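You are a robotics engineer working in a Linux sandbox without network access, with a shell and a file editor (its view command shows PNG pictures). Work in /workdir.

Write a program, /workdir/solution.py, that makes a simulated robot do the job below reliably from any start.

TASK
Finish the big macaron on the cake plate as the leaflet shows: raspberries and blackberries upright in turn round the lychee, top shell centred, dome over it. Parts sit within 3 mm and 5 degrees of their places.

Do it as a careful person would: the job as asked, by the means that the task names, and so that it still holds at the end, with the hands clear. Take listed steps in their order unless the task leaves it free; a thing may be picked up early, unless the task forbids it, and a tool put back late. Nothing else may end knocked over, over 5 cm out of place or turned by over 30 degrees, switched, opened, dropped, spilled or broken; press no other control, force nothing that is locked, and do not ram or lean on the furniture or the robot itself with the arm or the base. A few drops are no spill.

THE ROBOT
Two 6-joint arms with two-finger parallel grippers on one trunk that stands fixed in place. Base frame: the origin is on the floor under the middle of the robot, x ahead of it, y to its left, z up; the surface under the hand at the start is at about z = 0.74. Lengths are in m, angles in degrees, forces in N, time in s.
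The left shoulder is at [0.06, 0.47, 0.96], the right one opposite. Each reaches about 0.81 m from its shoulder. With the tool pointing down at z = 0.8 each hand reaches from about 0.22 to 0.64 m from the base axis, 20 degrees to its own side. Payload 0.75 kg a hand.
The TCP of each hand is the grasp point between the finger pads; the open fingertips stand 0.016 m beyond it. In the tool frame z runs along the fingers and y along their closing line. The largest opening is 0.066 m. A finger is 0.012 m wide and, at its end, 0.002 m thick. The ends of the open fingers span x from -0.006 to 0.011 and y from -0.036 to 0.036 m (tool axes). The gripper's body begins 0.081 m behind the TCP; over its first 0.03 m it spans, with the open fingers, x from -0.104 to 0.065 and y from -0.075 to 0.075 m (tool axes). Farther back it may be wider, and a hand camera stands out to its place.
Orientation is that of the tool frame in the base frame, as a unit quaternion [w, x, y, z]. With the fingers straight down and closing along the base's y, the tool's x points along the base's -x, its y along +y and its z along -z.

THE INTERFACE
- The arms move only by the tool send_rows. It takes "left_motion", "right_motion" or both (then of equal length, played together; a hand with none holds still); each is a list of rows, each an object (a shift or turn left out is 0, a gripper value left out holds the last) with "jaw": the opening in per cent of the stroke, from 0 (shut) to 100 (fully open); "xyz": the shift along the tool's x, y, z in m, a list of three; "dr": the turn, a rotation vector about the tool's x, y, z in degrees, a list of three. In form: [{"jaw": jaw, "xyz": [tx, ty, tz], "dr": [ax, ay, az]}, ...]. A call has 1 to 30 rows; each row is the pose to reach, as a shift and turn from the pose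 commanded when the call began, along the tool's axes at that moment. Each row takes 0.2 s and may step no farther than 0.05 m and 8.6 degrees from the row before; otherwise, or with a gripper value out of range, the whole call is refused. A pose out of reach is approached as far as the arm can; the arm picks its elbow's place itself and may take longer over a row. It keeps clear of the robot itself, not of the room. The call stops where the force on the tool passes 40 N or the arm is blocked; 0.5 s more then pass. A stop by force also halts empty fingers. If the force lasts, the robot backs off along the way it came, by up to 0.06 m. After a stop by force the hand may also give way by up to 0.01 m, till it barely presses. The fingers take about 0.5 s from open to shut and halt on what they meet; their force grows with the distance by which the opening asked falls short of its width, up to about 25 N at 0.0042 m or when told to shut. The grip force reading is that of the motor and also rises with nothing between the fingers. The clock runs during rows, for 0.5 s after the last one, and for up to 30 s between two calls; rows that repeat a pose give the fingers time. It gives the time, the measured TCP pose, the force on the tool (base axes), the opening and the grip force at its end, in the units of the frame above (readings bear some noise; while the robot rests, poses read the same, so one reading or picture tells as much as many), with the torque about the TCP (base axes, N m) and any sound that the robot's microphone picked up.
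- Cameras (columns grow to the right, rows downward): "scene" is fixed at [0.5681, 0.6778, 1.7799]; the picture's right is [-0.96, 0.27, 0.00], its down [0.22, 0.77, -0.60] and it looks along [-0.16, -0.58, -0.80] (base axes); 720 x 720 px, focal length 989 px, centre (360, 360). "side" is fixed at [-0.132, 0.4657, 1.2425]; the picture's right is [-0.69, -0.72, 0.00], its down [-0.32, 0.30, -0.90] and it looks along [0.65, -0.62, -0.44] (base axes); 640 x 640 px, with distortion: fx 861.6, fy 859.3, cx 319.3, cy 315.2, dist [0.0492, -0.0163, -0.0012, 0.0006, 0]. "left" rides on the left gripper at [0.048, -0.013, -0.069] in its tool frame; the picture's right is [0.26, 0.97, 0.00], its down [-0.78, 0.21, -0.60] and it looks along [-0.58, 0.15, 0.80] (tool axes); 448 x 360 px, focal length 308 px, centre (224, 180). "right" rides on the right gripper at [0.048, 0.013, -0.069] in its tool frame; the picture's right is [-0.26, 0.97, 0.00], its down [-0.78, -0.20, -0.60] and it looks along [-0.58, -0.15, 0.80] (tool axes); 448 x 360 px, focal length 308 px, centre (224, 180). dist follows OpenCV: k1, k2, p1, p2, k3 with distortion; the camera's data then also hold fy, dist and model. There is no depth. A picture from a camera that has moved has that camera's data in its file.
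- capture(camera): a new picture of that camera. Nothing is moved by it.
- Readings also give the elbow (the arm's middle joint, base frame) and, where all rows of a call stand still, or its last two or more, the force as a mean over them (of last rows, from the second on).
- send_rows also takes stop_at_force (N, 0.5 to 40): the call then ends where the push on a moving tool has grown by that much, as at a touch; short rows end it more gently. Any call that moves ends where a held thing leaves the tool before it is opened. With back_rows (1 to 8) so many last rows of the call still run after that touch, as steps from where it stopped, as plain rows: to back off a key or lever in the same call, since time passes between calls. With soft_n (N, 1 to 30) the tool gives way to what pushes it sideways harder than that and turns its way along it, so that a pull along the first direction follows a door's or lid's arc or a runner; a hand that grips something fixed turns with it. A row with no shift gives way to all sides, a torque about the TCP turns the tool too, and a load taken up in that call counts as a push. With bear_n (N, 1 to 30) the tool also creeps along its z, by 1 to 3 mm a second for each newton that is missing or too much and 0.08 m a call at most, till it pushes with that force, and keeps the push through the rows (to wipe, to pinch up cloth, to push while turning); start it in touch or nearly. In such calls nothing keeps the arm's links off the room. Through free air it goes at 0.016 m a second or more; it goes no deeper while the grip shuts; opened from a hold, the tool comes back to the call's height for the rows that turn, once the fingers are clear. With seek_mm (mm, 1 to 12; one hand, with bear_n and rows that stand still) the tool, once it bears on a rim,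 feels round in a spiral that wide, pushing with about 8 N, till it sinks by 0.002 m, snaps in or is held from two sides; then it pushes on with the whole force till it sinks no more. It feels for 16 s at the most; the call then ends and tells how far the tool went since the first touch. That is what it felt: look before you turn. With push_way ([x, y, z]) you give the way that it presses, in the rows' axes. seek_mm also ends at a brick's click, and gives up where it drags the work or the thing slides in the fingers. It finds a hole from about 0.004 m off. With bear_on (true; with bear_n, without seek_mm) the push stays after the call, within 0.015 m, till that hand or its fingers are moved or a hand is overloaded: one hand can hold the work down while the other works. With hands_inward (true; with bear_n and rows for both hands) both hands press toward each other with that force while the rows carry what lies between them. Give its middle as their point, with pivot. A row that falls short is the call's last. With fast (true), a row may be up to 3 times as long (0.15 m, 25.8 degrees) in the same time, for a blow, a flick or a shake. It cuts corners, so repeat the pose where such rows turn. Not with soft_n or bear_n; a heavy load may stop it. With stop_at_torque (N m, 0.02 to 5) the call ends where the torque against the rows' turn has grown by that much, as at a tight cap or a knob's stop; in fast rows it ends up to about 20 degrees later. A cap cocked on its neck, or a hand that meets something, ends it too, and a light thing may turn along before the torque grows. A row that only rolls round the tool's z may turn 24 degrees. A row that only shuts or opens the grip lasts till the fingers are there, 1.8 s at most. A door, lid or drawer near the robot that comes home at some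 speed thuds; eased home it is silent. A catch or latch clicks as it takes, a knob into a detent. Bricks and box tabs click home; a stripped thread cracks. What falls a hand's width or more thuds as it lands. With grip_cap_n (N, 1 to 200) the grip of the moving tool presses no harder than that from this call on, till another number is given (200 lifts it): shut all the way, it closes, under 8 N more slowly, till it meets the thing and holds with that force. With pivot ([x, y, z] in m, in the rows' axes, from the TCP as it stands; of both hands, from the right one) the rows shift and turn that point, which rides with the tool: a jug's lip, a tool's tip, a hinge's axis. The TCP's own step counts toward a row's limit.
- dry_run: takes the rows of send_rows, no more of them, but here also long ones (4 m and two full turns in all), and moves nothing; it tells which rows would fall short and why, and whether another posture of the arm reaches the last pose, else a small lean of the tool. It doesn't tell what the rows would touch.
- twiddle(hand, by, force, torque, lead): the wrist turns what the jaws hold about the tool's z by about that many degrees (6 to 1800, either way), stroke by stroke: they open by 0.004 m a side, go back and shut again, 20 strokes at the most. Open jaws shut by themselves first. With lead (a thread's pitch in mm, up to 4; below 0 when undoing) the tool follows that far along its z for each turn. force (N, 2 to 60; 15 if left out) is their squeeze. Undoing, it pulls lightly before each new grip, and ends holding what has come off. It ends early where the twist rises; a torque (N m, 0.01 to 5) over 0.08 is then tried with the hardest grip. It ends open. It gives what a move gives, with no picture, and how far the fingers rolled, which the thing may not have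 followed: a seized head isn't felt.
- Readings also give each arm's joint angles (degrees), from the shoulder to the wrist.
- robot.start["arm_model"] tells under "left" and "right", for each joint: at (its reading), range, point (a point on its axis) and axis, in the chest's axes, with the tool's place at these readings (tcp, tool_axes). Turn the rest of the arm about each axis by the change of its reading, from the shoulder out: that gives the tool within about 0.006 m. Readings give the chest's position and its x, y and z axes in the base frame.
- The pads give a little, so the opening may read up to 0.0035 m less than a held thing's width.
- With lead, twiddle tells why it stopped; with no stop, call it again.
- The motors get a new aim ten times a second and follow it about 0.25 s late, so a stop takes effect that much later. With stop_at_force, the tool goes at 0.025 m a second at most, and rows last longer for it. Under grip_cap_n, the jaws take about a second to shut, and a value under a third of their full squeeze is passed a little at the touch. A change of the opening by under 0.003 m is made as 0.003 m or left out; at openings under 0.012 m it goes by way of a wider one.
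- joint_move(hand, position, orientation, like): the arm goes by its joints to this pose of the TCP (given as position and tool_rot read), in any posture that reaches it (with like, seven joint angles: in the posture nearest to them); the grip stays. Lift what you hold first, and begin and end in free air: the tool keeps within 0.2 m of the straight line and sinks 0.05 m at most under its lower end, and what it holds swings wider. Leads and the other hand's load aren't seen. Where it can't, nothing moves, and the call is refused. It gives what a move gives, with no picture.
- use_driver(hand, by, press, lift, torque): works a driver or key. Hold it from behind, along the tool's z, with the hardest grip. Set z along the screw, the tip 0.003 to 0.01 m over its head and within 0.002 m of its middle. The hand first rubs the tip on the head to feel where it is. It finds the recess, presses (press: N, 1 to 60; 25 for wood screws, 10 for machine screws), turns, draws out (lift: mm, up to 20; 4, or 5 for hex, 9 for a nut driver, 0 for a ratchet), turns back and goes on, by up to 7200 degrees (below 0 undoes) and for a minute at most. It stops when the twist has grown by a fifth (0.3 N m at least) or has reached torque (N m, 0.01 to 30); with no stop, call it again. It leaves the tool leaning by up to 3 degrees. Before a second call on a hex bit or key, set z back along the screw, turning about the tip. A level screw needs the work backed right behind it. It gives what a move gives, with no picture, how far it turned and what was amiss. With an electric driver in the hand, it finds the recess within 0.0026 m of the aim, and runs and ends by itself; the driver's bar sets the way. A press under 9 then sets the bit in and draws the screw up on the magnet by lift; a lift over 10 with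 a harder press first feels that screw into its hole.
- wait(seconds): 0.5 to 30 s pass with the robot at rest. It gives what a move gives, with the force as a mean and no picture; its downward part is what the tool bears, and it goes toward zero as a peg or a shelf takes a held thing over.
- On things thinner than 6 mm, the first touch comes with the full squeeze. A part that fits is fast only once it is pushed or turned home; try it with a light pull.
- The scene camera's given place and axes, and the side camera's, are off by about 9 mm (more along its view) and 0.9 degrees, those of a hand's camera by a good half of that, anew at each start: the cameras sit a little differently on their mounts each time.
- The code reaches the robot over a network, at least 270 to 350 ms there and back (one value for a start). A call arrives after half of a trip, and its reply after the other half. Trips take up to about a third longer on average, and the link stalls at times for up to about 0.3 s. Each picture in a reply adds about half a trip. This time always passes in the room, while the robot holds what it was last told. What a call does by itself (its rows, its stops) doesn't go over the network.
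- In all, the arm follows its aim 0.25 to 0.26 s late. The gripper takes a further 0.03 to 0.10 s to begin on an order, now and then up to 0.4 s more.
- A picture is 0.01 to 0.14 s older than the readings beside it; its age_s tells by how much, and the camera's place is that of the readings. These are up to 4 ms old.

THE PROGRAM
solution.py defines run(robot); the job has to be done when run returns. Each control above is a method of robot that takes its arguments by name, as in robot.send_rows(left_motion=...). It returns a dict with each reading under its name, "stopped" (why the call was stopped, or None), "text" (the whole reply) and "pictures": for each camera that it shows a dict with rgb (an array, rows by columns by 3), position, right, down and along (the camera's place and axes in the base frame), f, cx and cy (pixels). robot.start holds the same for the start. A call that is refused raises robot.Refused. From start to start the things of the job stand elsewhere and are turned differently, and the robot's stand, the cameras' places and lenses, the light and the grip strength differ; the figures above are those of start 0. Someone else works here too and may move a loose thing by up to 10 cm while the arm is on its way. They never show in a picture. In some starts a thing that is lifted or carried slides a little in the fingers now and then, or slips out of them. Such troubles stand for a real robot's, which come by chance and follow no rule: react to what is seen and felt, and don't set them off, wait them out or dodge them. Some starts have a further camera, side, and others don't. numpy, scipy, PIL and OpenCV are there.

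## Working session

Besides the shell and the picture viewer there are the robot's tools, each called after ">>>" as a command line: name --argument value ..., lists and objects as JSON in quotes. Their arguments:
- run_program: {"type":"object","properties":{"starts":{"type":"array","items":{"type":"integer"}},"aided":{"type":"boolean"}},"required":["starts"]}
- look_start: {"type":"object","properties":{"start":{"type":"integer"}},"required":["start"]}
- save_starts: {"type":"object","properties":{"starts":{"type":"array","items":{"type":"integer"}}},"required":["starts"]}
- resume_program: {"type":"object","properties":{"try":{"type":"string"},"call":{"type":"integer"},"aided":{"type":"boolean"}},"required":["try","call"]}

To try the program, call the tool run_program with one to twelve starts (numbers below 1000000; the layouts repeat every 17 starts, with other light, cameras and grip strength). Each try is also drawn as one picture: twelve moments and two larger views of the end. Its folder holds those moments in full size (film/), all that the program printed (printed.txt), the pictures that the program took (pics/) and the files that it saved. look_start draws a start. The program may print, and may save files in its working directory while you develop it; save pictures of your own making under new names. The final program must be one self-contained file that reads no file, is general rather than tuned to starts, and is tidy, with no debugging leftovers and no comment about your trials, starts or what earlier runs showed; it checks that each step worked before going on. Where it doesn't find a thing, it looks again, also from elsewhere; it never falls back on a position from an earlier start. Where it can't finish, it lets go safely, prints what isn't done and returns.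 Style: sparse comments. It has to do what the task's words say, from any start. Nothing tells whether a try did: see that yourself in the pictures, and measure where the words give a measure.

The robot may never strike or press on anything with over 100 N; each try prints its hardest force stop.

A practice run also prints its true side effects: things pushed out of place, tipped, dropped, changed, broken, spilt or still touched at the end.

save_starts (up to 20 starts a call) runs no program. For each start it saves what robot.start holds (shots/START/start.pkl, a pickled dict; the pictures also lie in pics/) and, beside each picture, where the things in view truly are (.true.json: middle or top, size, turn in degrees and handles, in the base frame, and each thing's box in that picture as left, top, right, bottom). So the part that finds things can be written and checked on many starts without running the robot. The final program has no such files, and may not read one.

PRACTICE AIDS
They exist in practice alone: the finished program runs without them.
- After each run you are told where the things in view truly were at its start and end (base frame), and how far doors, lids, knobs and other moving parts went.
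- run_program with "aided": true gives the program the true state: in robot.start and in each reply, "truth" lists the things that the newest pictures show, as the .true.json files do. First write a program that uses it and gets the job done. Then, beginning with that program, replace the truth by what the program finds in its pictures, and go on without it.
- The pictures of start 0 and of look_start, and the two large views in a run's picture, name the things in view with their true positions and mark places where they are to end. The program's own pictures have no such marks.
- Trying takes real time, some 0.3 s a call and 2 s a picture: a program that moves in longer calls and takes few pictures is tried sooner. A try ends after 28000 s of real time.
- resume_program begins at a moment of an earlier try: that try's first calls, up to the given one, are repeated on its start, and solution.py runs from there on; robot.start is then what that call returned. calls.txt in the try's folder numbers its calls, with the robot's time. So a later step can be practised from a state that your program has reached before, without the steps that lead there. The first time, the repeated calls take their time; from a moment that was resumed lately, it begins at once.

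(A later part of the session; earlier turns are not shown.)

```bash
cd /workdir; wc -l src/*; cat src/c_vision.py
```

```text
  131 src/a_kin.py
  123 src/b_things.py
  203 src/c_vision.py
  124 src/c_x_berry.py
  311 src/d_arm.py
  277 src/e_table.py
  208 src/f_plan.py
  479 src/g_job.py
 1856 total
def wood_colour(rgb):
    """Share and colour of the table top in a picture; it serves as the white balance."""
    pixels = cv2.blur(rgb.astype(np.float32), (5, 5))[::3, ::3].reshape(-1, 3) + 5
    rg, gb = np.log(pixels[:, 0] / pixels[:, 1]), np.log(pixels[:, 1] / pixels[:, 2])
    wood = (rg > 0.05) & (rg < 0.36) & (gb > 0.18) & (gb < 0.6) & (rg + gb > 0.36) & (pixels[:, 0] > 70)
    return wood.mean(), np.median(pixels[wood] if wood.any() else pixels, axis=0)


class Match:
    """A fitted pose; seen is the share of the outline in view, support the share of that on edges."""

    def __init__(self, p, R, seen=0.0, support=0.0):
        self.p, self.R, self.seen, self.support = p, R, seen, support

    def merit(self):
        return self.seen * self.support ** 2

    def good(self, seen=0.25):
        return self.seen > seen and self.support > 0.55

    def thing(self, kind):
        return Thing(kind, self.p + (self.R[:, 2] - UP) * kind.middle, self.R)


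class View:
    """One picture, with colours relative to the table top, and the pose of its camera."""

    def __init__(self, picture, wood):
        rgb = cv2.GaussianBlur((picture["rgb"].astype(np.float32) + 5) / np.float32(wood), (0, 0), 0.6)
        self.red, self.green, blue = cv2.split(rgb)
        self.rg, self.gb = np.log(self.red / self.green), np.log(self.green / blue)
        self.channels = {"green": self.green, "light": np.log(self.green), "dark": -np.log(self.green),
                         "cool": -self.gb, "warm": self.rg + self.gb, "unpink": self.gb - self.rg, "unred": -self.rg,
                         "finger": np.minimum(self.red, 0.75)}
        self.f = picture["f"]
        self.centre = np.array([picture["cx"], picture["cy"]]) - 0.5
        self.p = np.array(picture["position"], float)
        self.R = tidy(np.array([picture["right"], picture["down"], picture["along"]]).T)
        self.hidden = np.zeros(self.red.shape, np.uint8)
        self.arm = None

    def pixels(self, local):
        return local[..., :2] / np.maximum(local[..., 2:], 1e-3) * self.f + self.centre

    def project(self, points):
        return self.pixels((points - self.p) @ self.R)

    def scale(self, point):
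        return self.f / max((point - self.p) @ self.R[:, 2], 1e-3)

    def slide(self, point, z):
        """Where the line of sight through a point meets the height z."""
        return self.p + (point - self.p) * (z - self.p[2]) / (point[2] - self.p[2])

    def settle(self, kind, p, z):
        """Where a thing stands, its distance weighed between its size in the picture and the floor z."""
        ray = p + UP * kind.middle - self.p
        size, floor = (0.008 + 0.05 * MM / kind.blob) ** -2, (ray[2] / MM) ** 2
        return p + ray * floor / (size + floor) * (z - p[2]) / ray[2]

    def middle(self):
        return self.slide(self.p + self.R[:, 2], TABLE)

    def sample(self, image, uv, outside=0.0):
        return map_coordinates(image, [uv[..., 1], uv[..., 0]], order=1, cval=outside, output=np.float32)

    def shows(self, points):
        return self.sample(self.hidden, self.project(points), 1) < 0.01

    def hide(self, points, margin=2):
        hull = cv2.convexHull(np.int32(np.clip(self.project(points), -3000, 3000).round()))
        cv2.fillConvexPoly(self.hidden, hull, 1)
        cv2.polylines(self.hidden, [hull], True, 1, 2 * margin)

    def hide_trunk(self):
        rows, columns = np.ogrid[:self.hidden.shape[0], :self.hidden.shape[1]]
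        ahead, up = (((columns - self.centre[0]) * self.R[k, 0] + (rows - self.centre[1]) * self.R[k, 1]) / self.f
                     + self.R[k, 2] for k in (0, 2))
        self.hidden[(self.p[2] - TRUNK_TOP) * ahead < (self.p[0] - TRUNK_FRONT) * up] |= self.p[2] > TRUNK_TOP

    def without(self, things):
        """A copy in which these things are hidden too."""
        view = copy.copy(self)
        view.hidden = self.hidden.copy()
        for thing in things:
            if self.scale(thing.p) < self.f / 0.03:
                view.hide(thing.points())
        return view

    def from_above(self, image, centre, half, z, step):
        """The picture laid on a level plane: rows run along y, columns along x."""
        line = np.arange(-half, half + step / 2, step)
        grid = np.stack(np.broadcast_arrays(centre[0] + line, centre[1] + line[:, None], z), -1)
        uv = self.project(grid).astype(np.float32)
        valid = cv2.remap(np.float32(self.hidden == 0), uv, None, cv2.INTER_LINEAR)
        return cv2.remap(np.float32(image), uv, None, cv2.INTER_LINEAR) * valid, valid, grid

    def contour(self, points, count):
        """Evenly spaced points on the silhouette, with their outward normals in the picture."""
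        uv = self.project(points)
        hull = cv2.convexHull(np.float32(uv), returnPoints=False).ravel()
        hull = np.r_[hull, hull[0]]
        sides = np.diff(uv[hull], axis=0)
        lengths = np.maximum(norm(sides, axis=1), 1e-9)
        ends = np.cumsum(lengths)
        along = (np.arange(count) + 0.5) * ends[-1] / count
        k = np.searchsorted(ends, along)
        left = ((ends[k] - along) / lengths[k])[:, None]
        return points[hull[k]] * left + points[hull[k + 1]] * (1 - left), sides[k, ::-1] * [1, -1] / lengths[k, None]

    def edges(self, channel, uv, normals, span, rise):
        """The steepest rise within span pixels along each normal, and whether there is one."""
        steps = np.arange(-span - 1, span + 1.01, 0.25)
        lines = uv[:, None] + steps[:, None] * normals[:, None]
        values = self.sample(self.channels[channel], lines, np.nan)
        values[self.sample(self.hidden, lines, 1) > 0.5] = np.nan
        slope = values[:, 8:] - values[:, :-8]
        best = np.nan_to_num(slope, nan=-9).argmax(1)
        k, rows = np.clip(best, 1, slope.shape[1] - 2), np.arange(len(uv))
        before, peak, after = slope[rows, k - 1], slope[rows, k], slope[rows, k + 1]
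        found = (k == best) & (peak > rise) & np.isfinite(before + after)
        shift = np.where(found, 0.125 * (before - after) / np.minimum(before - 2 * peak + after, -1e-9), 0)
        return uv + (steps[4:-4][k] + shift)[:, None] * normals, found, np.isfinite(slope[:, slope.shape[1] // 2])

    def pulls(self, outline, p, R, span):
        """Per outline point: the pixels to its edge, how a shift and turn change that, found, in view."""
        points, normals = self.contour(outline.points @ R.T + p, outline.count)
        uv, local = self.project(points), (points - self.p) @ self.R
        edges, found = uv, False
        for channel, rise in outline.rises.items():
            others, more, visible = self.edges(channel, uv, normals, np.ceil(span), rise)
            edges, found = np.where(more[:, None], others, edges), found | more
        pull = np.c_[normals, -(normals * local[:, :2]).sum(1) / local[:, 2]] * self.f / local[:, 2:] @ self.R.T
        return ((edges - uv) * normals).sum(1), np.c_[pull, np.cross(points - p, pull)], found, visible

    def scan(self, outline, p, reach):
        """The level shift within reach under which an upright outline lies best on its edges."""
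        line = np.linspace(-reach, reach, 29)
        shifts = np.array([(x, y, 0) for x in line for y in line if np.hypot(x, y) <= reach])
        points, normals = self.contour(outline.points + p, outline.count)
        uv, ((channel, rise),) = self.project(points + shifts[:, None]), outline.rises.items()
        inner, outer = (self.sample(self.channels[channel], uv + way * normals) for way in (-1, 1))
        shown = self.sample(self.hidden, uv, 1) < 0.5
        score = (np.tanh((outer - inner) / rise) * shown).mean(1)
        return Match(p + shifts[score.argmax()], np.eye(3), shown[score.argmax()].mean(), score.max())

    def coloured(self, kind, p):
        """How much of a thing standing at p has its colour."""
        shares = (0.7, 0.9) if kind is PLATE else (0.25, 0.55)
        spots = np.vstack([ring(12) * kind.blob * share for share in shares]) + p + UP * kind.middle
        spots = spots[self.shows(spots)]
        return float(self.sample(kind.colour(self), self.project(spots)).mean()) if len(spots) > 3 else 0.0

    def blobs(self, kind, centre, half, z, most=8):
        """Places where a patch of the thing's colour and size stands out, the clearest first."""
        step = kind.blob / 8
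        colour, valid, grid = self.from_above(kind.colour(self), centre, half + 2 * kind.blob, z + kind.middle, step)
        inner, outer = (cv2.GaussianBlur(colour, (0, 0), s) / (cv2.GaussianBlur(valid, (0, 0), s) + 0.1)
                        for s in (4.5, 10))
        score = inner - outer
        peaks = (score == cv2.dilate(score, np.ones((11, 11)))) & (score > 0.07)
        peaks &= norm(grid[..., :2] - centre[:2], axis=-1) < half
        return [at(point, z) for point in grid[peaks][np.argsort(-score[peaks])][:most]]

    def find(self, kind, centre, half, z, rise=0.003, most=8):
        """The things of one kind that stand within half of centre, at about the height z."""
        found = []
        for p in self.blobs(kind, centre, half, z, most):
            match = max((self.fit(kind.outlines[:1], p, turn(UP * rad(yaw)), 0.3 * kind.blob + MM, rise,
                                  lean=1.5 * (kind.blob > 0.04), spin=20 * (len(kind.yaws) > 1))
                         for yaw in kind.yaws), key=Match.merit)
            if (match.good(0.4) and self.coloured(kind, match.p) > 0.4
                    and abs(match.p[2] - z) < 4 * rise + MM and all(gap(match.p, m.p) > kind.blob for m in found)):
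                found.append(match)
        return found

    def fit(self, outlines, p, R=np.eye(3), reach=0.004, rise=0.0, lean=0.0, spin=0.0, drift=0.02, others=()):
        """Fits outlines to the edges in this view and the others, starting within reach of p.

        drift and rise (m), lean and spin (degrees) tell how far the place, height, tilt and yaw may be off.
        """
        loose = np.maximum([drift, drift, rise, rad(lean), rad(lean), rad(spin)], 1e-6)
        moved = np.zeros(6)
        span = max(reach * self.scale(p), 2.5)
        for left in range(9, -1, -1):
            if self.scale(p) > self.f / 0.03:
                return Match(p, R)
            parts = [view.pulls(outline, p, R, span) for view in (self, *others) for outline in outlines]
            miss, J, found, visible = (np.concatenate(column) for column in zip(*parts))
            if left == 0 or found.sum() < 6:
                break
            step, width = np.zeros(6), max(0.7, span / 4)
            for soft in (3, 1.5, 1, 1):
                weighted = J.T * (found / (1 + ((miss - J @ step) / (soft * width)) ** 2) / width ** 2)
                step = np.linalg.solve(weighted @ J + np.diag(loose ** -2), weighted @ miss - moved / loose ** 2)
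            p, R, moved = p + step[:3], turn(step[3:]) @ R, moved + step
            if span <= 2.5 and norm(step[:3]) < 0.1 * MM and norm(step[3:]) < rad(0.2):
                break
            span = max(2.5, span * 0.55)
        close = (found & (np.abs(miss) < max(1.0, 0.7 * MM * self.scale(p))))[visible]
        return Match(p, R, visible.mean(), close.mean() if len(close) else 0.0)
```

```bash
cd /workdir; cat src/b_things.py; cat dev/snap.py; cat dev/wb.py
```

```text
TABLE = 0.740
DISH_FLOOR = TABLE + 0.004
TRUNK_FRONT, TRUNK_TOP = 0.168, 0.87
WELL_RING, WELL_FLOOR, CREAM_TOP = 0.03205, 0.030, 0.035
STROKE, PAD_X, TIP_Z = 0.066, 0.0033, 0.0167
LEANING, LYING = 10, 40


def lathe(profile, n=48):
    """Surface points of a round thing from (radius, height) pairs in mm."""
    profile = np.array(profile, float)
    return (ring(n) * profile[:, :1, None] + UP * profile[:, 1:, None]).reshape(-1, 3) * MM


def ramp(value, low, high):
    return np.clip((value - low) / (high - low), 0, 1)


class Outline:
    """A convex outline, sampled at count points, with the picture channels that may rise across it and by how much."""

    def __init__(self, points, count, **rises):
        self.points, self.count, self.rises = points, count, rises


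class Grip:
    """How a part is held, in mm: its width, the fingertips' height on it, how deep it sits between the pads, how
    much wider the jaws go to let go, and how high above its place it arrives and is let go. The force is in N."""

    def __init__(self, *sizes, force):
        self.width, self.low, self.depth, self.release, self.hover, self.drop = np.array(sizes) * MM
        self.force = force

    def base(self, tilt):
        """Where the base of the upright part lies in the tool frame."""
        height = self.low + 0.005 * abs(np.sin(rad(tilt))) + self.depth * np.cos(rad(tilt))
        return np.array([PAD_X, 0, TIP_Z - self.depth]) - facing(0, tilt)[2] * height


class Kind:
    """A sort of part. solids are (radius, top, rounding) in mm, the gripped one first;
    blob and middle are the radius and height of the patch that has its colour."""

    def __init__(self, name, solids, blob, middle, colour, outlines, grip=None, yaws=(0,)):
        self.name, self.colour, self.outlines, self.grip, self.yaws = name, colour, outlines, grip, yaws
        self.solids, self.blob, self.middle = np.array(solids) * MM, blob * MM, middle * MM
        self.radius, self.height = self.solids[:, :2].max(0)
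        radius, top, rounding = solids[-1]
        self.hull = lathe([(radius, 0), (radius, top - rounding), (radius - rounding, top), (radius / 2, 0)], 24)


class Thing:
    """A part on the map: p is the point of the floor under its centre, R its turn about that centre."""

    def __init__(self, kind, p, R=np.eye(3)):
        self.kind, self.p, self.R = kind, p, R

    def centre(self):
        return self.p + UP * self.kind.middle

    def base(self):
        return self.centre() - self.R[:, 2] * self.kind.middle

    def anchor(self):
        """Where an upright part would stand that is gripped at the same spot."""
        grip = self.kind.grip
        return self.p + (self.R[:, 2] - UP) * max(0.0, grip.low + grip.depth - self.kind.middle)

    def points(self):
        return self.kind.outlines[0].points @ self.R.T + self.base()

    def hull(self):
        return self.kind.hull @ self.R.T + self.base()

    def lean(self):
        return angle(self.R[:, 2], UP)

    def lies(self):
        return self.kind in BERRIES and self.lean() > LYING

    def axis(self):
        """Its axis, as far as the grip has to allow for it."""
        return self.R[:, 2] if self.lean() > LEANING else UP


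BERRY_SHAPE = lathe([(6.7, 0.4), (7.9, 2), (8.6, 3.6), (9.0, 5), (9.3, 8), (9.14, 10.8), (8.65, 13.3),
                     (7.85, 15.5), (6.75, 17.4), (5.4, 18.9), (3.8, 20.1), (1.5, 20.9)], 32)
LYCHEE_SHAPE = lathe([(12, 3), (12.7, 4.2), (13.3, 6), (13.7, 9.5), (13.4, 11.6), (12.5, 13.8), (11, 16),
                      (9.1, 18), (7.5, 19)], 32)
SHELL_SHAPE = lathe([(45.5, 0.5), (45.9, 4), (45, 8), (39, 11.5), (30, 14)], 72)
ROSE_SHAPE = lathe([(11.9, 17), (13.15, 22), (13.8, 28), (9.2, 33)])
KNOB_SHAPE = lathe([(10.6, 92.2), (11.6, 103), (11.6, 114), (10.35, 116)])
DISH_SHAPE = np.vstack([lathe([(14, 11), (13, 2)], 32) + corner for corner in ring(4, np.pi / 4) * 0.1004])
WELLS = ring(8) * WELL_RING
BERRY_GRIP = Grip(18.2, 4.8, 3, 7, 28, 1.5, force=4)

RASPBERRY = Kind("raspberry", [(9.4, 21, 9)], 9.5, 10, lambda v: ramp(v.rg, 0.4, 0.7),
                 [Outline(BERRY_SHAPE, 48, green=0.13)], BERRY_GRIP)
BLACKBERRY = Kind("blackberry", [(9.4, 21, 9)], 9.5, 10,
                  lambda v: ramp(v.green, 0.75, 0.5) * ramp(v.rg, 0.3, 0.12) * ramp(v.gb, -0.08, -0.2),
                  [Outline(BERRY_SHAPE, 48, green=0.13)], BERRY_GRIP)
LYCHEE = Kind("lychee", [(13.7, 19, 8)], 13.7, 10,
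              lambda v: ramp(v.gb, -0.31, -0.22) * ramp(v.rg, -0.05, -0.11) * ramp(v.green, 0.6, 0.9),
              [Outline(LYCHEE_SHAPE, 48, cool=0.022, warm=0.1)], Grip(26.5, 5.5, 3, 5, 28, 1.5, force=4))
SHELL = Kind("top shell", [(14, 33, 4), (46, 16, 8)], 46, 8, lambda v: ramp(v.rg - v.gb, 0.33, 0.5),
             [Outline(SHELL_SHAPE, 72, unpink=0.06), Outline(ROSE_SHAPE, 40, unred=0.1)],
             Grip(26, 19, 6, 12, 20, 3, force=5))
DOME = Kind("dome", [(12, 116, 2), (66, 93, 40)], 12, 107, lambda v: ramp(v.gb, 0.12, 0.35),
            [Outline(KNOB_SHAPE, 48, cool=0.08)], Grip(22.5, 100, 7, 14, 88, 2.2, force=22))
PLATE = Kind("cake plate", [(45.5, 35, 0), (60, 17, 0), (78, 10, 0)], 78, 12,
             lambda v: ramp(v.gb, -0.07, -0.16) * ramp(v.green, 0.4, 0.6),
             [Outline(lathe([(78.05, 10.2), (77.9, 5.1)], 120), 96, warm=0.06)])
DISH = Kind("fruit dish", [(85, 4, 0)], 90, 5, PLATE.colour, [Outline(DISH_SHAPE, 96, warm=0.06)],
            yaws=range(0, 90, 15))
BERRIES = (RASPBERRY, BLACKBERRY)
FRUIT = BERRIES + (LYCHEE,)
LIDS = (SHELL, DOME)
LYCHEE_ON_CREAM = Outline(LYCHEE_SHAPE, 64, dark=0.3)
CREAM_EDGE = Outline(lathe([(44.4, 35), (44.4, 30.8)], 96), 64, cool=0.025)
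WELL_EDGES = ([Outline(lathe([(11.1, 35)], 32) + well, 20, light=0.04) for well in WELLS]
              + [Outline(lathe([(15.7, 35)], 32), 28, light=0.04)])


exec(open('/workdir/dev/off.py').read())
KINDS={k.name:k for k in (RASPBERRY,BLACKBERRY,LYCHEE,SHELL,DOME,PLATE,DISH)}
def thing_of(s): return s and Thing(KINDS[s[0]],s[1].copy(),s[2].copy())
class Snaps:
    def __init__(s,run):
        s.run=run; s.P=Play(run); s.snaps=s.P.d['snaps']; s.arms={k:Arm(s.P,k) for k in('left','right')}; s.by={x['n']:x for x in s.snaps}
    def rgb(s,x): return cv2.imdecode(s.P.log[x['n']-1][2]['pictures'][x['side']]['rgb'],1)
    def view(s,x):
        a=s.arms[x['side']]; a.joint_error,a.mount,a.lift,a.motors,a.width=x['je'],x['mount'],x['lift'],x['motors'],x['width']
        l=x['load']; a.load=l and Load(KINDS[l[0]],l[1],l[2])
        v=View(decode(s.P.log[x['n']-1][2])['pictures'][x['side']],x['wood']); v.arm,v.motors,v.width=a,x['motors'],x['width']
        return a.place_camera(v)
    def table(s,x):
        T=Table(); T.plate,T.dish=thing_of(x['plate']),thing_of(x['dish']); T.loose=[thing_of(t) for t in x['loose']]; T.seated={k:thing_of(t) for k,t in x['seated'].items()}; return T
    def truth(s,x):
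        for n in range(x['n'],0,-1):
            r=s.P.log[n-1][2]
            if isinstance(r,dict) and r.get('truth'): return r['truth']
def runs(prefix): return sorted([p.split('/')[-1] for p in glob.glob(f'/workdir/runs/{prefix}_start*')],key=lambda r:int(r.split('start')[1]))
def sheet(ims,cols,path='/tmp/a.png'):
    ims=list(ims); ims+=[ims[0]*0]*(-len(ims)%cols)
    cv2.imwrite(path,np.vstack([np.hstack(ims[i:i+cols]) for i in range(0,len(ims),cols)])[:,:,::-1])
def label(im,t):
    im=np.ascontiguousarray(im); cv2.putText(im,t,(3,12),0,.42,(0,255,0),1); return im
exec(open('/workdir/dev/snap.py').read())
from multiprocessing import Pool
def one(run):
    S=Snaps(run); out=[]
    for side in ('left','right'):
        last=None; ch=[]
        for x in S.snaps:
            if x['side']==side and (last is None or (x['wood']!=last).any()): last=x['wood']; ch.append((x['n'],x['tag'],last))
        W=np.array([[np.log(w[0]/w[1]),np.log(w[1]/w[2]),w[1]] for _,_,w in ch]); out.append((run,side,[(c[0],c[1]) for c in ch],W))
    return out
rows=sum(Pool(8).map(one,sum((runs(p) for p in sys.argv[1:]),[])),[])
for run,side,c,W in rows:
    k=[i for i,(n,t) in enumerate(c) if n<25][-1]
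    if np.abs(W[k:,:2]-W[k,:2]).max()>0.03 or np.abs(np.log(W[k:,2]/W[k,2])).max()>0.15: print(run,side,c[k:],W[k:].round(2).tolist())
A=np.array([W[[i for i,(n,t) in enumerate(c) if n<25][-1]] for _,_,c,W in rows]); print(len(A),A.min(0),A.mean(0),A.max(0),A.std(0))
```

```bash
cd /workdir; cat src/d_arm.py
```

```text
CAMERA_P = np.array([47.8, -12.6, -69.0]) * MM
CAMERA_R = tidy([[0.256, -0.77575, -0.57678], [0.96667, 0.2054, 0.15275], [0.0, -0.59667, 0.8025]])
# Silhouette lines of a finger in the tool frame (mm): start, direction, sampled stretch, outward side.
FINGER_LINES = [((-1.6, 0.05, 16.7), (9.9, 0, 0), (0.15, 0.85, 10), 1),
                ((-1.6, 0.05, 16.7), (-0.356, 0.098, -1), (2, 45, 24), -1),
                ((8.27, 1.86, 16.7), (0.203, 0.437, -1), (2, 35, 24), 1)]
MOUNT_SPREAD = np.array([4, 3, 5, 0.35, 0.35, 0.35])
JOINT_SPREAD = np.array([0.6, 0.7, 0.7, 1.5, 0.8, 3.0])
# A part in the hand: its centre and axes in the tool frame.
Load = namedtuple("Load", "kind centre R")
Landmark = namedtuple("Landmark", "kind p spoke")


class Trouble(Exception):
    """A step did not work out."""


def patch(a, b, c, d, step):
    """Points over the four-sided face a-b-d-c, given in mm."""
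    a, b, c, d = (np.array(corner, float) for corner in (a, b, c, d))
    u = np.linspace(0, 1, int(max(norm(b - a), norm(d - c)) / step) + 2)[:, None, None]
    v = np.linspace(0, 1, int(max(norm(c - a), norm(d - b)) / step) + 2)[:, None]
    return ((a + (b - a) * u) * (1 - v) + (c + (d - c) * u) * v).reshape(-1, 3) * MM


FINGER = np.vstack([patch((-2, 0, 16.7), (8.5, 0, 16.7), (-9, 1, -3), (12.5, 1, -3), 4),
                    patch((-2, 2, 16.7), (8.5, 2, 16.7), (-9, 10, -3), (12.5, 10.5, -3), 4),
                    patch((-9, 10, -3), (12.5, 10.5, -3), (-27, 34, -60), (25, 34, -60), 16),
                    patch((-9, 1, -3), (12.5, 1, -3), (-27, 6, -60), (25, 6, -60), 22),
                    patch((25, 8, -60), (25, 30, -60), (66, 12, -78), (66, 30, -78), 16)])
BODY = np.vstack([patch((-25, -76, -76), (25, -76, -76), (-25, 76, -76), (25, 76, -76), 20),
                  patch((42, -20, -63), (42, 20, -63), (62, -20, -74), (62, 20, -74), 16),
                  patch((-40, -24, -84), (-40, 24, -84), (-104, -24, -98), (-104, 24, -98), 20),
                  patch((-128, -24, -120), (-128, 24, -120), (-118, -24, -150), (-118, 24, -150), 25)])


def hand_points(width):
    finger = FINGER + [0, width / 2, 0]
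    return np.vstack([finger, finger * [1, -1, 1], BODY])


class Arm:
    """One arm with its camera. Poses and joint angles are the true ones, as far as they are calibrated."""

    def __init__(self, robot, side):
        self.robot, self.side = robot, side
        self.chain = Chain(robot.start, side)
        self.mirror = np.array([1, 1 if side == "left" else -1, 1])
        self.joint_error, self.mount, self.finger_mount, self.lift = np.zeros(6), np.zeros(6), np.zeros(6), 0.0
        self.drag = np.zeros((2, 6))
        self.sightings, self.landmarks = [], []
        self.wood = (0.0, None)
        self.load, self.parked = None, False
        self.read(robot.start)
        self.aim = self.motors + self.lag(self.q, 0)

    def read(self, reply):
        w, x, y, z = reply[self.side + "_tool_rot"]
        q = rad(reply[self.side + "_joint angles"])[JOINTS]
        p, R, J = self.chain.jacobian(q)
        error = np.r_[reply[self.side + "_position"] - p, turn_of(Rotation.from_quat([x, y, z, w]).as_matrix() @ R.T)]
        weight = np.repeat([0.05 * MM, rad(0.07)], 3) ** -2.0
        self.motors = q + np.linalg.solve(J.T * weight @ J + np.eye(6) / rad(0.15) ** 2, J.T * weight @ error)
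        self.width = reply[self.side + "_grip_width"]

    @property
    def q(self):
        return self.motors + self.joint_error

    def pose(self, q=None):
        p, R = self.chain.pose(self.q if q is None else q)
        return p + UP * self.lift, R

    def where(self, point):
        p, R = self.pose()
        return p + R @ point

    def joints_for(self, p, R, exact=True):
        """Joint angles for a tool pose, or None out of range; rough ones, for planning, leave more to spare."""
        p = p - UP * self.lift
        q = self.chain.seed(p, R)
        if q is not None and exact:
            q = self.chain.solve(p, R, q)
        if q is None:
            return None
        motors, (low, high), spare = np.degrees(q - self.joint_error), np.degrees(self.chain.limits).T, not exact
        ok = (np.all(motors > low + 4 + 4 * spare) and np.all(motors < high - 0.6 - 1.2 * spare)
              and motors[4] > 9 + 4 * spare and abs(motors[3]) < 112 - 14 * spare)
        return q if ok else None

    def outline(self, q, width):
        """Points on the hand and under the forearm."""
        p, R, points, _ = self.chain.frames(q)
        forearm = np.linspace(points[4], points[2], 8) - UP * 0.045
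        return np.vstack([hand_points(width) @ R.T + p, forearm]) + UP * self.lift

    def raised(self, q, z):
        """The posture q with the tool lifted to the height z, and drawn in where the reach demands it."""
        p, R = self.pose(q)
        inward = at(self.chain.shoulder - p, 0)
        options = (self.joints_for(at(p + inward * share, z), R) for share in np.arange(0, 0.4, 0.03))
        return next((option for option in options if option is not None), q) if z > p[2] else q

    def hold(self, thing):
        p, R = self.pose()
        self.load = Load(thing.kind, R.T @ (thing.centre() - p), R.T @ thing.R)

    def carried(self, q=None):
        """The part in the hand, in the base frame."""
        p, R = self.pose(q)
        return Thing(self.load.kind, p + R @ self.load.centre - UP * self.load.kind.middle, R @ self.load.R)

    def lag(self, q, way):
        """How far the command has to lead each joint that moves this way (-1, 0 or 1)."""
        p, R, points, _ = self.chain.frames(q)
        out = at(points[4] - points[1], 0)
        out /= norm(out)
        load = (0.5 * points[2] + points[4] + 0.65 * (p - 0.12 * R[:, 2]) - 2.15 * points[1]) @ out
        sag = rad([-0.05, 0.26 - 1.66 * load, -0.4, 0.0, 0.02, -0.07])
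        friction = rad([0.13, 0.26 + 0.6 * load, 0.4, 0.09, 0.21, 0.13])
        return sag + way * friction + (self.drag[0] * (1 - way) + self.drag[1] * (1 + way)) / 2

    def call(self, name, **arguments):
        try:
            reply = getattr(self.robot, name)(**arguments)
        except self.robot.Refused as refusal:
            raise Trouble(f"{name} was refused: {refusal}") from None
        self.read(reply)
        if reply["stopped"] or "short by" in reply["text"]:
            self.aim = self.motors
            raise Trouble(f"the {self.side} arm stopped: {reply['stopped'] or 'out of reach'}")

    def send(self, aims, width=None, **options):
        for first in range(0, len(aims), 30):
            p0, R0 = self.chain.pose(self.aim)
            rows = [{"xyz": (R0.T @ (p - p0)).tolist(), "dr": np.degrees(turn_of(R0.T @ R)).tolist()}
                    for p, R in map(self.chain.pose, aims[first:first + 30])]
            if width is not None:
                rows[0]["jaw"] = float(np.clip(100 * width / STROKE, 0, 100))
            self.call("send_rows", **{self.side + "_motion": rows}, **options)
            self.aim = aims[first:first + 30][-1]

    def swing(self, q):
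        """Goes to a posture in free air by the robot's own joint move, which also sets the commanded pose."""
        aim = q + self.lag(q, 0) - self.joint_error
        p, R = self.chain.pose(aim)
        x, y, z, w = Rotation.from_matrix(R).as_quat().tolist()
        self.call("joint_move", hand=self.side, position=p.tolist(), orientation=[w, x, y, z],
                  like=np.degrees(np.insert(aim, 2, 0)).tolist())
        self.aim = aim

    def follow(self, goals, pace=1.0, width=None, joints=True):
        """Runs through joint goals, easing in and out, with the joints' sag and friction made up for."""
        start = self.q
        path = [start]
        for goal in goals:
            origin = path[-1]
            rates = np.array([self.chain.jacobian(q)[2] @ (goal - origin) for q in np.linspace(origin, goal, 5)])
            size = max(norm(rates[:, :3], axis=1).max() / 0.024, norm(rates[:, 3:], axis=1).max() / rad(4.4),
                       np.abs(goal - origin).max() / rad(6))
            shares = np.linspace(0, 1, int(np.ceil(size / pace + 1e-6)) + 1)[1:]
            path += [origin + (goal - origin) * u * u * (3 - 2 * u) for u in shares]
        way, aims = np.zeros(6), []
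        for before, after in zip(path, path[1:]):
            moving = (np.abs(after - before) > rad(0.02)) & joints
            previous, way = way, np.where(moving, np.sign(after - before), way)
            if (way != previous)[:3].any():
                aims.append(before + self.lag(before, way))
            aims.append(after + self.lag(after, way))
        rest = path[-1] + self.lag(path[-1], 0)
        self.send([aim - self.joint_error for aim in aims + [aims[-1], aims[-1], rest]], width)
        short = np.clip(path[-1] - self.q, -rad(0.6), rad(0.6))
        self.drag += 0.25 * short * np.array([way < 0, way > 0])

    def solve(self, p, R):
        q = self.joints_for(p, R)
        if q is None:
            raise Trouble(f"the {self.side} arm can't reach {np.round(p, 3)}")
        return q

    def line(self, point, R, start, end):
        """Postures that take a point of the tool along a straight line."""
        return [self.solve(p - R @ point, R) for p in np.linspace(start, end, int(norm(end - start) / 0.035) + 2)]

    def bring(self, point, target, R, across, height):
        """Brings a point of the tool to a target close by; the wrist alone takes up the last bit."""
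        for attempt in itertools.count():
            miss = target - self.where(point)
            askew = norm(turn_of(self.pose()[1] @ R.T))
            slack = 1 + 0.1 * min(attempt, 8)
            if norm(miss[:2]) < across * slack and abs(miss[2]) < height * slack and askew < rad(2.5):
                return
            if attempt == 12:
                raise Trouble(f"the {self.side} hand doesn't get to its place")
            J = self.chain.jacobian(self.q)[2]
            wrist = (J[:3] + np.cross(J[3:].T, self.pose()[1] @ point).T)[:, 3:5]
            trim = np.linalg.solve(wrist[:2].T @ wrist[:2] + 0.02 ** 2 * np.eye(2), wrist[:2].T @ miss[:2])
            left = miss - wrist @ trim
            if askew + norm(trim) < rad(2.3) and abs(left[2]) < height * slack and norm(left[:2]) < across / 2:
                self.follow([self.q + np.r_[0, 0, 0, trim, 0]], joints=np.arange(6) > 2)
            else:
                self.follow([self.solve(target - R @ point, R)], 0.4)

    def set_jaws(self, width, force=None):
        options = {} if force is None else {"grip_cap_n": force}
        self.send([self.aim] * 2, width, **options)

    def camera_on_tool(self, mount):
        flip = np.diag(self.mirror)
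        return (CAMERA_P * self.mirror + mount[:3] * MM,
                flip @ CAMERA_R @ np.diag(self.mirror[[1, 0, 2]]) @ turn(rad(mount[3:])))

    def place_camera(self, view):
        """Gives a view of this arm its camera pose as now calibrated, and hides the robot in it."""
        (p, R), (offset, axes) = self.pose(view.motors + self.joint_error), self.camera_on_tool(self.mount)
        view.p, view.R = p + R @ offset, R @ axes
        view.hidden = np.zeros_like(view.hidden)
        view.hide_trunk()
        corners = np.vstack([np.add(start, np.outer((0, 66), way)) for start, way, _, _ in FINGER_LINES[1:]])
        for side in (-1, 1):
            view.hide((corners * MM + [0, view.width / 2, 0]) * [1, side, 1] @ R.T + p)
        return view

    def look(self):
        picture = self.robot.capture(camera=self.side)["pictures"][self.side]
        self.wood = max(self.wood, wood_colour(picture["rgb"]), key=lambda wood: wood[0] + (wood[1] is not None))
        view = View(picture, self.wood[1])
        view.arm, view.motors, view.width = self, self.motors, self.width
        return self.place_camera(view)

    def calibrate_mount(self, views):
        """Finds where the camera sits on the hand from the fingers' silhouettes."""
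        def pixels(view, points, mount):
            offset, axes = self.camera_on_tool(mount)
            return view.pixels((points - offset) @ axes)

        def traces(mount):
            for view, points, way, outward in lines:
                uv = pixels(view, points, mount)
                along = pixels(view, points + 0.05 * way, mount) - uv
                yield view, points, uv, along[:, ::-1] * [outward, -outward] / norm(along, axis=1)[:, None]

        def contrast(mount):
            return sum(side * view.sample(view.channels["finger"], uv + side * 9 * normals, 0.4).sum()
                       for view, _, uv, normals in traces(mount) for side in (-1, 1))

        lines = []
        for view in map(copy.copy, views):
            view.hidden = np.zeros_like(view.hidden)
            for side in (-1, 1):
                for start, way, stretch, outward in FINGER_LINES:
                    points = (np.add(start, np.outer(np.linspace(*stretch), way)) * MM + [0, view.width / 2, 0])
                    lines.append((view, points * [1, side, 1], np.multiply(way, [MM, side * MM, MM]), side * outward))
        shifts = itertools.product(np.arange(-4, 5) * 0.8, repeat=3)
        mount = max((np.r_[shift, 0, 0, 0] * MOUNT_SPREAD for shift in shifts), key=contrast)
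        for span in (16, 10, 6, 3, 2):
            marks = []
            for view, points, uv, normals in traces(mount):
                edges, found, _ = view.edges("finger", uv, normals, span, 0.12)
                marks.append((view, points[found], edges[found], normals[found]))

            def misses(x):
                return np.concatenate([((pixels(view, points, x) - edges) * normals).sum(1)
                                       for view, points, edges, normals in marks] + [0.5 * x / MOUNT_SPREAD])

            result = least_squares(misses, mount, loss="cauchy", f_scale=max(0.4, span / 5), max_nfev=10)
            mount = result.x
        self.finger_mount = self.mount = mount
        return np.sum(np.abs(result.fun) < 0.7) > 55 * len(views)

    def note(self, view, kind, p, spoke, z, depth_share):
        """Keeps for the calibration the sighting of a point of known height z, at spoke from a thing's base p."""
        local, spot = (p + spoke - view.p) @ view.R, view.slide(p + spoke, z)
        known = [k for k, mark in enumerate(self.landmarks)
                 if mark.kind is kind and max(gap(mark.p, spot), gap(mark.spoke, spoke)) < 0.02]
        if not known:
            self.landmarks.append(Landmark(kind, spot, spoke))
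        landmark = known[0] if known else len(self.landmarks) - 1
        sight = np.outer(local, local) / (local @ local)
        across = 0.25 * MM + 0.001 * norm(local)
        weight = (np.eye(3) - sight) / across + sight / (across + depth_share * norm(local))
        self.sightings.append((landmark, tuple(view.motors), local, weight, z))

    def calibrate_joints(self):
        """Fits the joints' zero errors so that every landmark stays put and at its height."""
        index, postures, local, weight, z = map(np.array, zip(*self.sightings))
        postures, posture = np.unique(postures, axis=0, return_inverse=True)

        def adopt(x):
            self.joint_error, self.lift = rad(x[:6]), x[6] * MM
            self.mount = self.finger_mount + x[7:]

        def misses(x):
            adopt(x)
            offset, axes = self.camera_on_tool(self.mount)
            p, R = (np.array(part)[posture] for part in zip(*[self.pose(q + self.joint_error) for q in postures]))
            points = p + np.einsum("nij,nj->ni", R, offset + local @ axes.T) - np.outer(z, UP)
            W = weight @ (R @ axes).transpose(0, 2, 1)
            info = (W.transpose(0, 2, 1) @ W)[:, :2]
            A, b = np.zeros((index.max() + 1, 2, 2)), np.zeros((index.max() + 1, 2, 1))
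            np.add.at(A, index, info[..., :2])
            np.add.at(b, index, info @ points[..., None])
            places = np.linalg.solve(A, b)[..., 0]
            self.landmarks = [mark._replace(p=place) for mark, place in zip(self.landmarks, places)]
            points[:, :2] -= places[index]
            return np.r_[(W @ points[..., None]).ravel(), x / np.r_[JOINT_SPREAD, 1.5, 0.3, 0.3, 0.4, 0.15, 0.15, 0.15]]

        x = np.r_[np.degrees(self.joint_error), self.lift / MM, self.mount - self.finger_mount]
        misses(least_squares(misses, x, loss="soft_l1", f_scale=1.5, max_nfev=25).x)
```

```bash
cd /workdir; cat src/e_table.py
```

```text
# Seats on the plate: eight wells, then the lychee's well, the top shell's place and the dome's.
SEATS = np.vstack([WELLS + UP * WELL_FLOOR, np.outer([WELL_FLOOR, 0.051, 0.010], UP)])
CENTRE, TOP, COVER = 8, 9, 10
HOVER = 0.028
STOCK = {SHELL: 1, DOME: 1, RASPBERRY: 4, BLACKBERRY: 4, LYCHEE: 1}
FIELD, FIELD_HALF, FIELD_STEP = np.array([0.5, -0.05]), 0.5, 0.004
LEAFLET_WIDTH, LEAFLET_TOP, LEAFLET_SLOPE = 0.42, 1.005, 0.506


def level(R):
    return turn(UP * rad(bearing(R[:, 0])))


def outside(a, b):
    """Signed distance to the corner where both a and b are negative."""
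    return np.hypot(np.maximum(a, 0), np.maximum(b, 0)) + np.minimum(np.maximum(a, b), 0)


class Table:
    """The map of what stands on the table."""

    def __init__(self):
        self.plate = self.dish = self.leaflet = self.wood = None
        self.loose, self.seated, self.vanished = [], {}, []

    def parts(self):
        return self.loose + list(self.seated.values())

    def things(self):
        return self.parts() + ([self.plate] if self.plate else [])

    def lacking(self):
        """The kinds of which not all parts are on the map."""
        return [kind for kind, count in STOCK.items() if sum(part.kind is kind for part in self.parts()) < count]

    def seat(self, k):
        return self.plate.p + self.plate.R @ SEATS[k]

    def on_plate(self, p, radius=PLATE.radius):
        return self.plate is not None and gap(p, self.plate.p) < radius

    def on_cream(self, p):
        return self.on_plate(p, 0.047)

    def at_plate(self, part):
        return self.on_plate(part.p, PLATE.radius + part.kind.radius)

    def strays(self):
        """What has come down on the plate amiss, and has to come off before the work goes on."""
        return [part for part in self.loose if part.kind is DOME and self.at_plate(part)
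                or part.kind is SHELL and 0.006 < gap(part.p, self.plate.p) < PLATE.radius
                or part.lies() and self.on_plate(part.p)]

    def riders(self):
        return [part for part in self.parts() if self.on_plate(part.p)]

    def move_plate(self, p, R):
        for part in self.riders():
            part.p = p + R @ self.plate.R.T @ (part.p - self.plate.p)
        self.plate.p, self.plate.R = p, R

    def beyond_dish(self, points):
        """How far the points lie outside the dish, seen from above."""
        if self.dish is None:
            return np.ones(len(points))
        return outside(*(np.abs((points - self.dish.p) @ self.dish.R)[:, :2].T - 0.071)) - 0.014

    def floor(self, kind, p):
        """The height at which a thing at p stands."""
        if kind.grip is None:
            return TABLE
        if not self.on_plate(p):
            return DISH_FLOOR if self.beyond_dish(p[None])[0] < 0 else TABLE
        if kind not in FRUIT:
            return self.seat(TOP if kind is SHELL else COVER)[2]
        if self.on_cream(p):
            return self.plate.p[2] + WELL_FLOOR + 0.002
        return self.plate.p[2] + (0.017 if self.on_plate(p, 0.062) else 0.010)

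    def lowest(self, p):
        """How far above p the fingertips have to stay."""
        return 0.003 + (self.plate.p[2] + CREAM_TOP - p[2] if self.on_cream(p) else 0)

    def headroom(self, kind, p):
        """How much higher than usual a part at p is taken, so that the fingertips stay above the cream."""
        return max(0.0, self.lowest(p) - kind.grip.low)

    def lift(self, part):
        """How far a part is raised before it is carried off."""
        return max(HOVER, part.kind.grip.hover * self.at_plate(part))

    def before_leaflet(self, points):
        """Distance from the points to the leaflet, negative behind its face."""
        if self.leaflet is None:
            return np.ones(len(points))
        ahead, aside, height = ((points - self.leaflet.p) @ self.leaflet.R).T
        return np.max([(LEAFLET_SLOPE * height - ahead) / np.hypot(1, LEAFLET_SLOPE),
                       np.abs(aside) - LEAFLET_WIDTH / 2, points[:, 2] - LEAFLET_TOP], axis=0)

    def room(self, points, gripped=None):
        """The least distance from the points to anything, beyond the margin which that thing needs."""
        x, y, z = points.T
        beyond = self.beyond_dish(points)
        room = min(z.min() - TABLE - 0.003, self.before_leaflet(points).min() - 0.008,
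                   np.maximum(x - TRUNK_FRONT, z - TRUNK_TOP).min() - 0.012, np.maximum(y + 0.51, z - 0.83).min(),
                   outside(beyond, z - DISH_FLOOR).min() - 0.003,
                   outside(np.abs(beyond + 0.002) - 0.002, z - TABLE - 0.011).min() - 0.002)
        for thing in self.things():
            kind = thing.kind
            low = points[z < thing.p[2] + kind.height + 0.03]
            low = (low - thing.base()) @ thing.R if kind in LIDS else low - thing.p
            r, height = norm(low[:, :2], axis=1), low[:, 2]
            if not len(r) or r.min() > kind.radius + 0.04:
                continue
            margin = 0.0 if thing is gripped or self.on_plate(thing.p) else 0.003 + 0.1 * kind.radius
            for radius, top, rounding in kind.solids[int(thing is gripped):]:
                room = min(room, outside(r - radius + rounding, height - top + rounding).min() - rounding - margin)
        return room

    def bare(self, p, radius):
        """Whether the table top was seen to be empty all round p."""
        column, row = np.int32((p[:2] - FIELD + FIELD_HALF) / FIELD_STEP)
        n = int(radius / FIELD_STEP)
        return n <= min(row, column) and self.wood[row - n:row + n + 1, column - n:column + n + 1].mean() > 0.85

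    def read_ground(self, views):
        """Maps the bare table top and the leaflet's foot, a straight border with paper behind it."""
        wood, seen, borders = 0, 0, []
        for view in views:
            brown = ramp(view.rg + view.gb, -0.22, -0.12) * ramp(np.abs(view.rg), 0.16, 0.1)
            colours = brown * ramp(view.green, 0.3, 0.5), PLATE.colour(view) * ramp(view.green, 0.7, 0.95)
            (near, valid, grid), (paper, _, _) = (view.from_above(colour, FIELD, FIELD_HALF, TABLE, FIELD_STEP)
                                                  for colour in colours)
            wood, seen = wood + near, seen + valid
            borders.append(np.roll(near, 2, 1) * np.roll(paper, -2, 1))
        self.wood, border = wood / np.maximum(seen, 0.5), np.max(borders, axis=0)
        for thing in filter(None, (self.dish, self.plate)):
            border[norm(grid[..., :2] - thing.p[:2], axis=-1) < 1.25 * thing.kind.blob] = 0
        evidence = np.float32(border * ramp(grid[..., 0], 0.95, 0.8) - np.roll(self.wood, -8, 1))
        best, middle, span = 0.08, (len(border) - 1) / 2, int(LEAFLET_WIDTH / FIELD_STEP)
        for yaw in range(-30, 31):
            turned = cv2.warpAffine(evidence, cv2.getRotationMatrix2D((middle, middle), yaw, 1), evidence.shape)
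            score = cv2.blur(turned, (3, span), borderType=cv2.BORDER_CONSTANT) * LEAFLET_WIDTH
            if score.max() > best:
                best, R = score.max(), turn(UP * rad(yaw))
                row, column = np.unravel_index(score.argmax(), score.shape)
                self.leaflet = Thing(None, at(FIELD, TABLE) + R @ [column - middle, row - middle, 0] * FIELD_STEP, R)
        dbg('leaflet', best, self.leaflet and (self.leaflet.p, bearing(self.leaflet.R[:, 0])))

    def stood(self, view, kind, p):
        """A thing that was sighted at p, moved along the line of sight till it stands on the floor there."""
        z = self.floor(kind, p)
        return Thing(kind, at(view.slide(p + UP * kind.middle, z + kind.middle), z))

    def leanings(self, view, kind, p):
        """The poses, on the line of sight to p, in which a lid may rest on the plate or lean against it."""
        outward = turn(UP * rad(bearing(p - self.plate.p)))
        for lean, floor in [(0, self.floor(kind, self.plate.p))] + [(rad(lean), TABLE) for lean in (0, 12, 24, 34)]:
            z = floor + kind.middle * np.cos(lean) + kind.radius * np.sin(lean)
            yield Thing(kind, view.slide(p + UP * kind.middle, z) - UP * kind.middle, outward @ turn([0, lean, 0]))

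    def fit_lid(self, view, kind, centre, half):
        """The best fit of a lid, upright or leaning, within half of a centre near the plate."""
        fits = (view.fit(kind.outlines, pose.base(), pose.R, 0.3 * kind.blob + MM, 0.006, 6)
                for p in view.blobs(kind, centre, half, TABLE + 0.012, 3) for pose in self.leanings(view, kind, p))
        return max((match for match in fits if match.good(0.4) and view.coloured(kind, match.thing(kind).p) > 0.4),
                   key=Match.merit, default=None)

    def sightings(self, view, kind):
        """The things of one kind that a view shows, each with its fit."""
        z = TABLE + 0.002 * (kind.grip is not None)
        for match in view.find(kind, view.middle(), 0.45, z, 0.005, 14 if kind in FRUIT else 4):
            thing = Thing(kind, match.p if kind is SHELL else self.stood(view, kind, match.p).p, level(match.R))
            if not (kind in LIDS and self.at_plate(thing)):
                yield thing, match
        touching = PLATE.radius + kind.radius + 0.01
        match = kind in LIDS and self.plate and self.fit_lid(view, kind, self.plate.p, touching)
        if match and self.on_plate(match.thing(kind).p, touching):
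            yield match.thing(kind), match

    def candidates(self, views, kind):
        """Sightings of one kind over all views, the most trustworthy first."""
        found = [(match.merit() * view.scale(match.p) ** 0.3, thing)
                 for view in views for thing, match in self.sightings(view, kind)]
        things = [thing for _, thing in sorted(found, key=lambda entry: -entry[0])]
        return [thing for thing in things if self.before_leaflet(thing.p[None])[0] > -0.01
                and TRUNK_FRONT < thing.p[0] < 0.79 and -0.56 < thing.p[1] < 0.4
                and not any(other.kind is kind and gap(other.p, thing.p) < 0.012 for other in self.vanished)]

    def read(self, views):
        """Draws the map anew from pictures; the fruit on the plate rides along with it."""
        self.loose = [part for part in self.loose if part.kind in FRUIT and self.on_plate(part.p)]
        for again in (False, True):
            plate = next(iter(self.candidates(views, PLATE)), None)
            if plate and self.plate:
                self.move_plate(plate.p, self.plate.R)
            self.plate = self.plate or plate
            dishes = [dish for dish in self.candidates(views, DISH) if not self.on_plate(dish.p, 0.12)]
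            self.dish = next(iter(dishes), self.dish)
            if not again:
                self.read_ground(views)
        for kind in self.lacking():
            for thing in self.candidates(views, kind):
                if kind in self.lacking() and (kind in LIDS or all(gap(thing.p, other.p) > other.kind.radius + 0.007
                                                                   for other in self.things())):
                    self.loose.append(thing)

    def fit_plate(self, view, search=False, rise=0.0015, lean=0.1, drift=0.02):
        """The plate's pose from its rim, the cream's edge and the empty wells."""
        view = view.without(self.parts())
        body = [PLATE.outlines[0], CREAM_EDGE]
        wells = [edge for k, edge in enumerate(WELL_EDGES) if k not in self.seated]
        match = view.fit(body, self.plate.p, self.plate.R, 0.02 if search else 0.005, rise, lean, drift=drift)
        yaws = np.arange(-20, 21, 5) if search and len(wells) > 1 else [0]
        return max((view.fit(body + wells, match.p, turn(UP * rad(yaw)) @ match.R, 0.002, rise, lean,
                             3 if search else 0.5, drift) for yaw in yaws), key=Match.merit)

    def track_plate(self, view, held=None, search=False, drift=0.02):
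        """Puts the plate's place right: True if that worked, False if it is gone, None if the view can't tell.

        Through the dome's glass the top shell tells the place.
        """
        view = view.without([held] if held else [])
        domes = [part for part in self.riders() + [held] if part and part.kind is DOME]
        if domes and TOP in self.seated:
            shell = Outline((self.seated[TOP].points() - self.plate.p) @ self.plate.R, 72, unpink=0.03)
            match = view.without(domes).fit([shell], self.plate.p, self.plate.R, 0.02 if search else 0.005, 0.0005,
                                            drift=drift)
        else:
            match = self.fit_plate(view, search, min(drift, 0.0015), drift=drift)
        dbg(' plate', (match.p - self.plate.p) * 1e3, bearing((match.R @ self.plate.R.T)[:, 0]), match.seen, match.support)
        if match.good(0.08) and abs(match.p[2] - TABLE) < 0.008:
            self.move_plate(match.p, level(match.R))
            return True
        return None if match.seen < 0.15 or match.support > 0.35 else False

    def sight(self, view, thing, half=0.0, reach=0.004):
        """The part as the view shows it, within half of its place, or None."""
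        kind, z = thing.kind, thing.p[2]
        view = view.without(other for other in self.parts()
                            if other is not thing and norm(other.centre() - view.p) < norm(thing.centre() - view.p))
        starts = [thing] + [Thing(kind, p, thing.R) for p in (view.blobs(kind, thing.p, half, z, 3) if half else [])]
        if kind is LYCHEE and self.on_cream(thing.p):
            if angle((view.p - thing.p) / norm(view.p - thing.p), UP) > 28:
                return thing
            match = view.scan(LYCHEE_ON_CREAM, thing.p, 0.0035)
            dbg(' scan', (match.p - thing.p) * 1e3, match.seen, match.support)
            return match.thing(kind) if match.support > 0.42 else None
        match = Match(thing.p, thing.R)
        if kind not in BERRIES or not self.on_cream(thing.p):
            R, lean = np.eye(3) if kind is SHELL and thing.lean() < 4 else thing.R, 2.5 * (kind is SHELL)
            fits = (view.fit(kind.outlines, start.base(), R, reach, reach, lean) for start in starts)
            match = max(fits, key=Match.merit)
        seen = match.thing(kind) if match.good() else None
        if seen and kind is not SHELL:
            seen.p = view.settle(kind, seen.p, z)
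        dbg(' outline', kind.name, seen and (seen.p - thing.p) * 1e3, (match.p[2] - z) * 1e3, match.seen, match.support, seen and view.coloured(kind, seen.p))
        for start in ([seen] if seen else starts[:2]) if kind in BERRIES else []:
            pattern = BerryPatch(view, start.centre()).pose(0.0015 if seen else 0.004, thing.R)
            dbg(' pattern', kind.name, (pattern.thing(kind).p - thing.p) * 1e3, pattern.thing(kind).lean(), pattern.seen, pattern.support, view.coloured(kind, pattern.thing(kind).p))
            if pattern.support > 0.3:
                place = at(view.slide(pattern.thing(kind).centre(), z + kind.middle), z)
                seen = Thing(kind, seen.p if seen else place, pattern.R)
                break
        near = seen and norm(seen.p - thing.p) < half + 0.006
        return seen if near and view.coloured(kind, seen.p) > 0.3 else None

    def find_strays(self, view):
        """Adds the parts that lie on the plate or right beside it but are not on the map."""
        for kind in self.lacking():
            z = self.floor(kind, self.plate.p)
            for p in view.without(self.riders()).blobs(kind, self.plate.p, PLATE.radius + 0.012, z, 5):
                seen = kind in self.lacking() and self.sight(view, self.stood(view, kind, p))
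                if seen and all(norm(seen.centre() - other.centre()) > 0.015 for other in self.parts()):
                    self.loose.append(seen)
```

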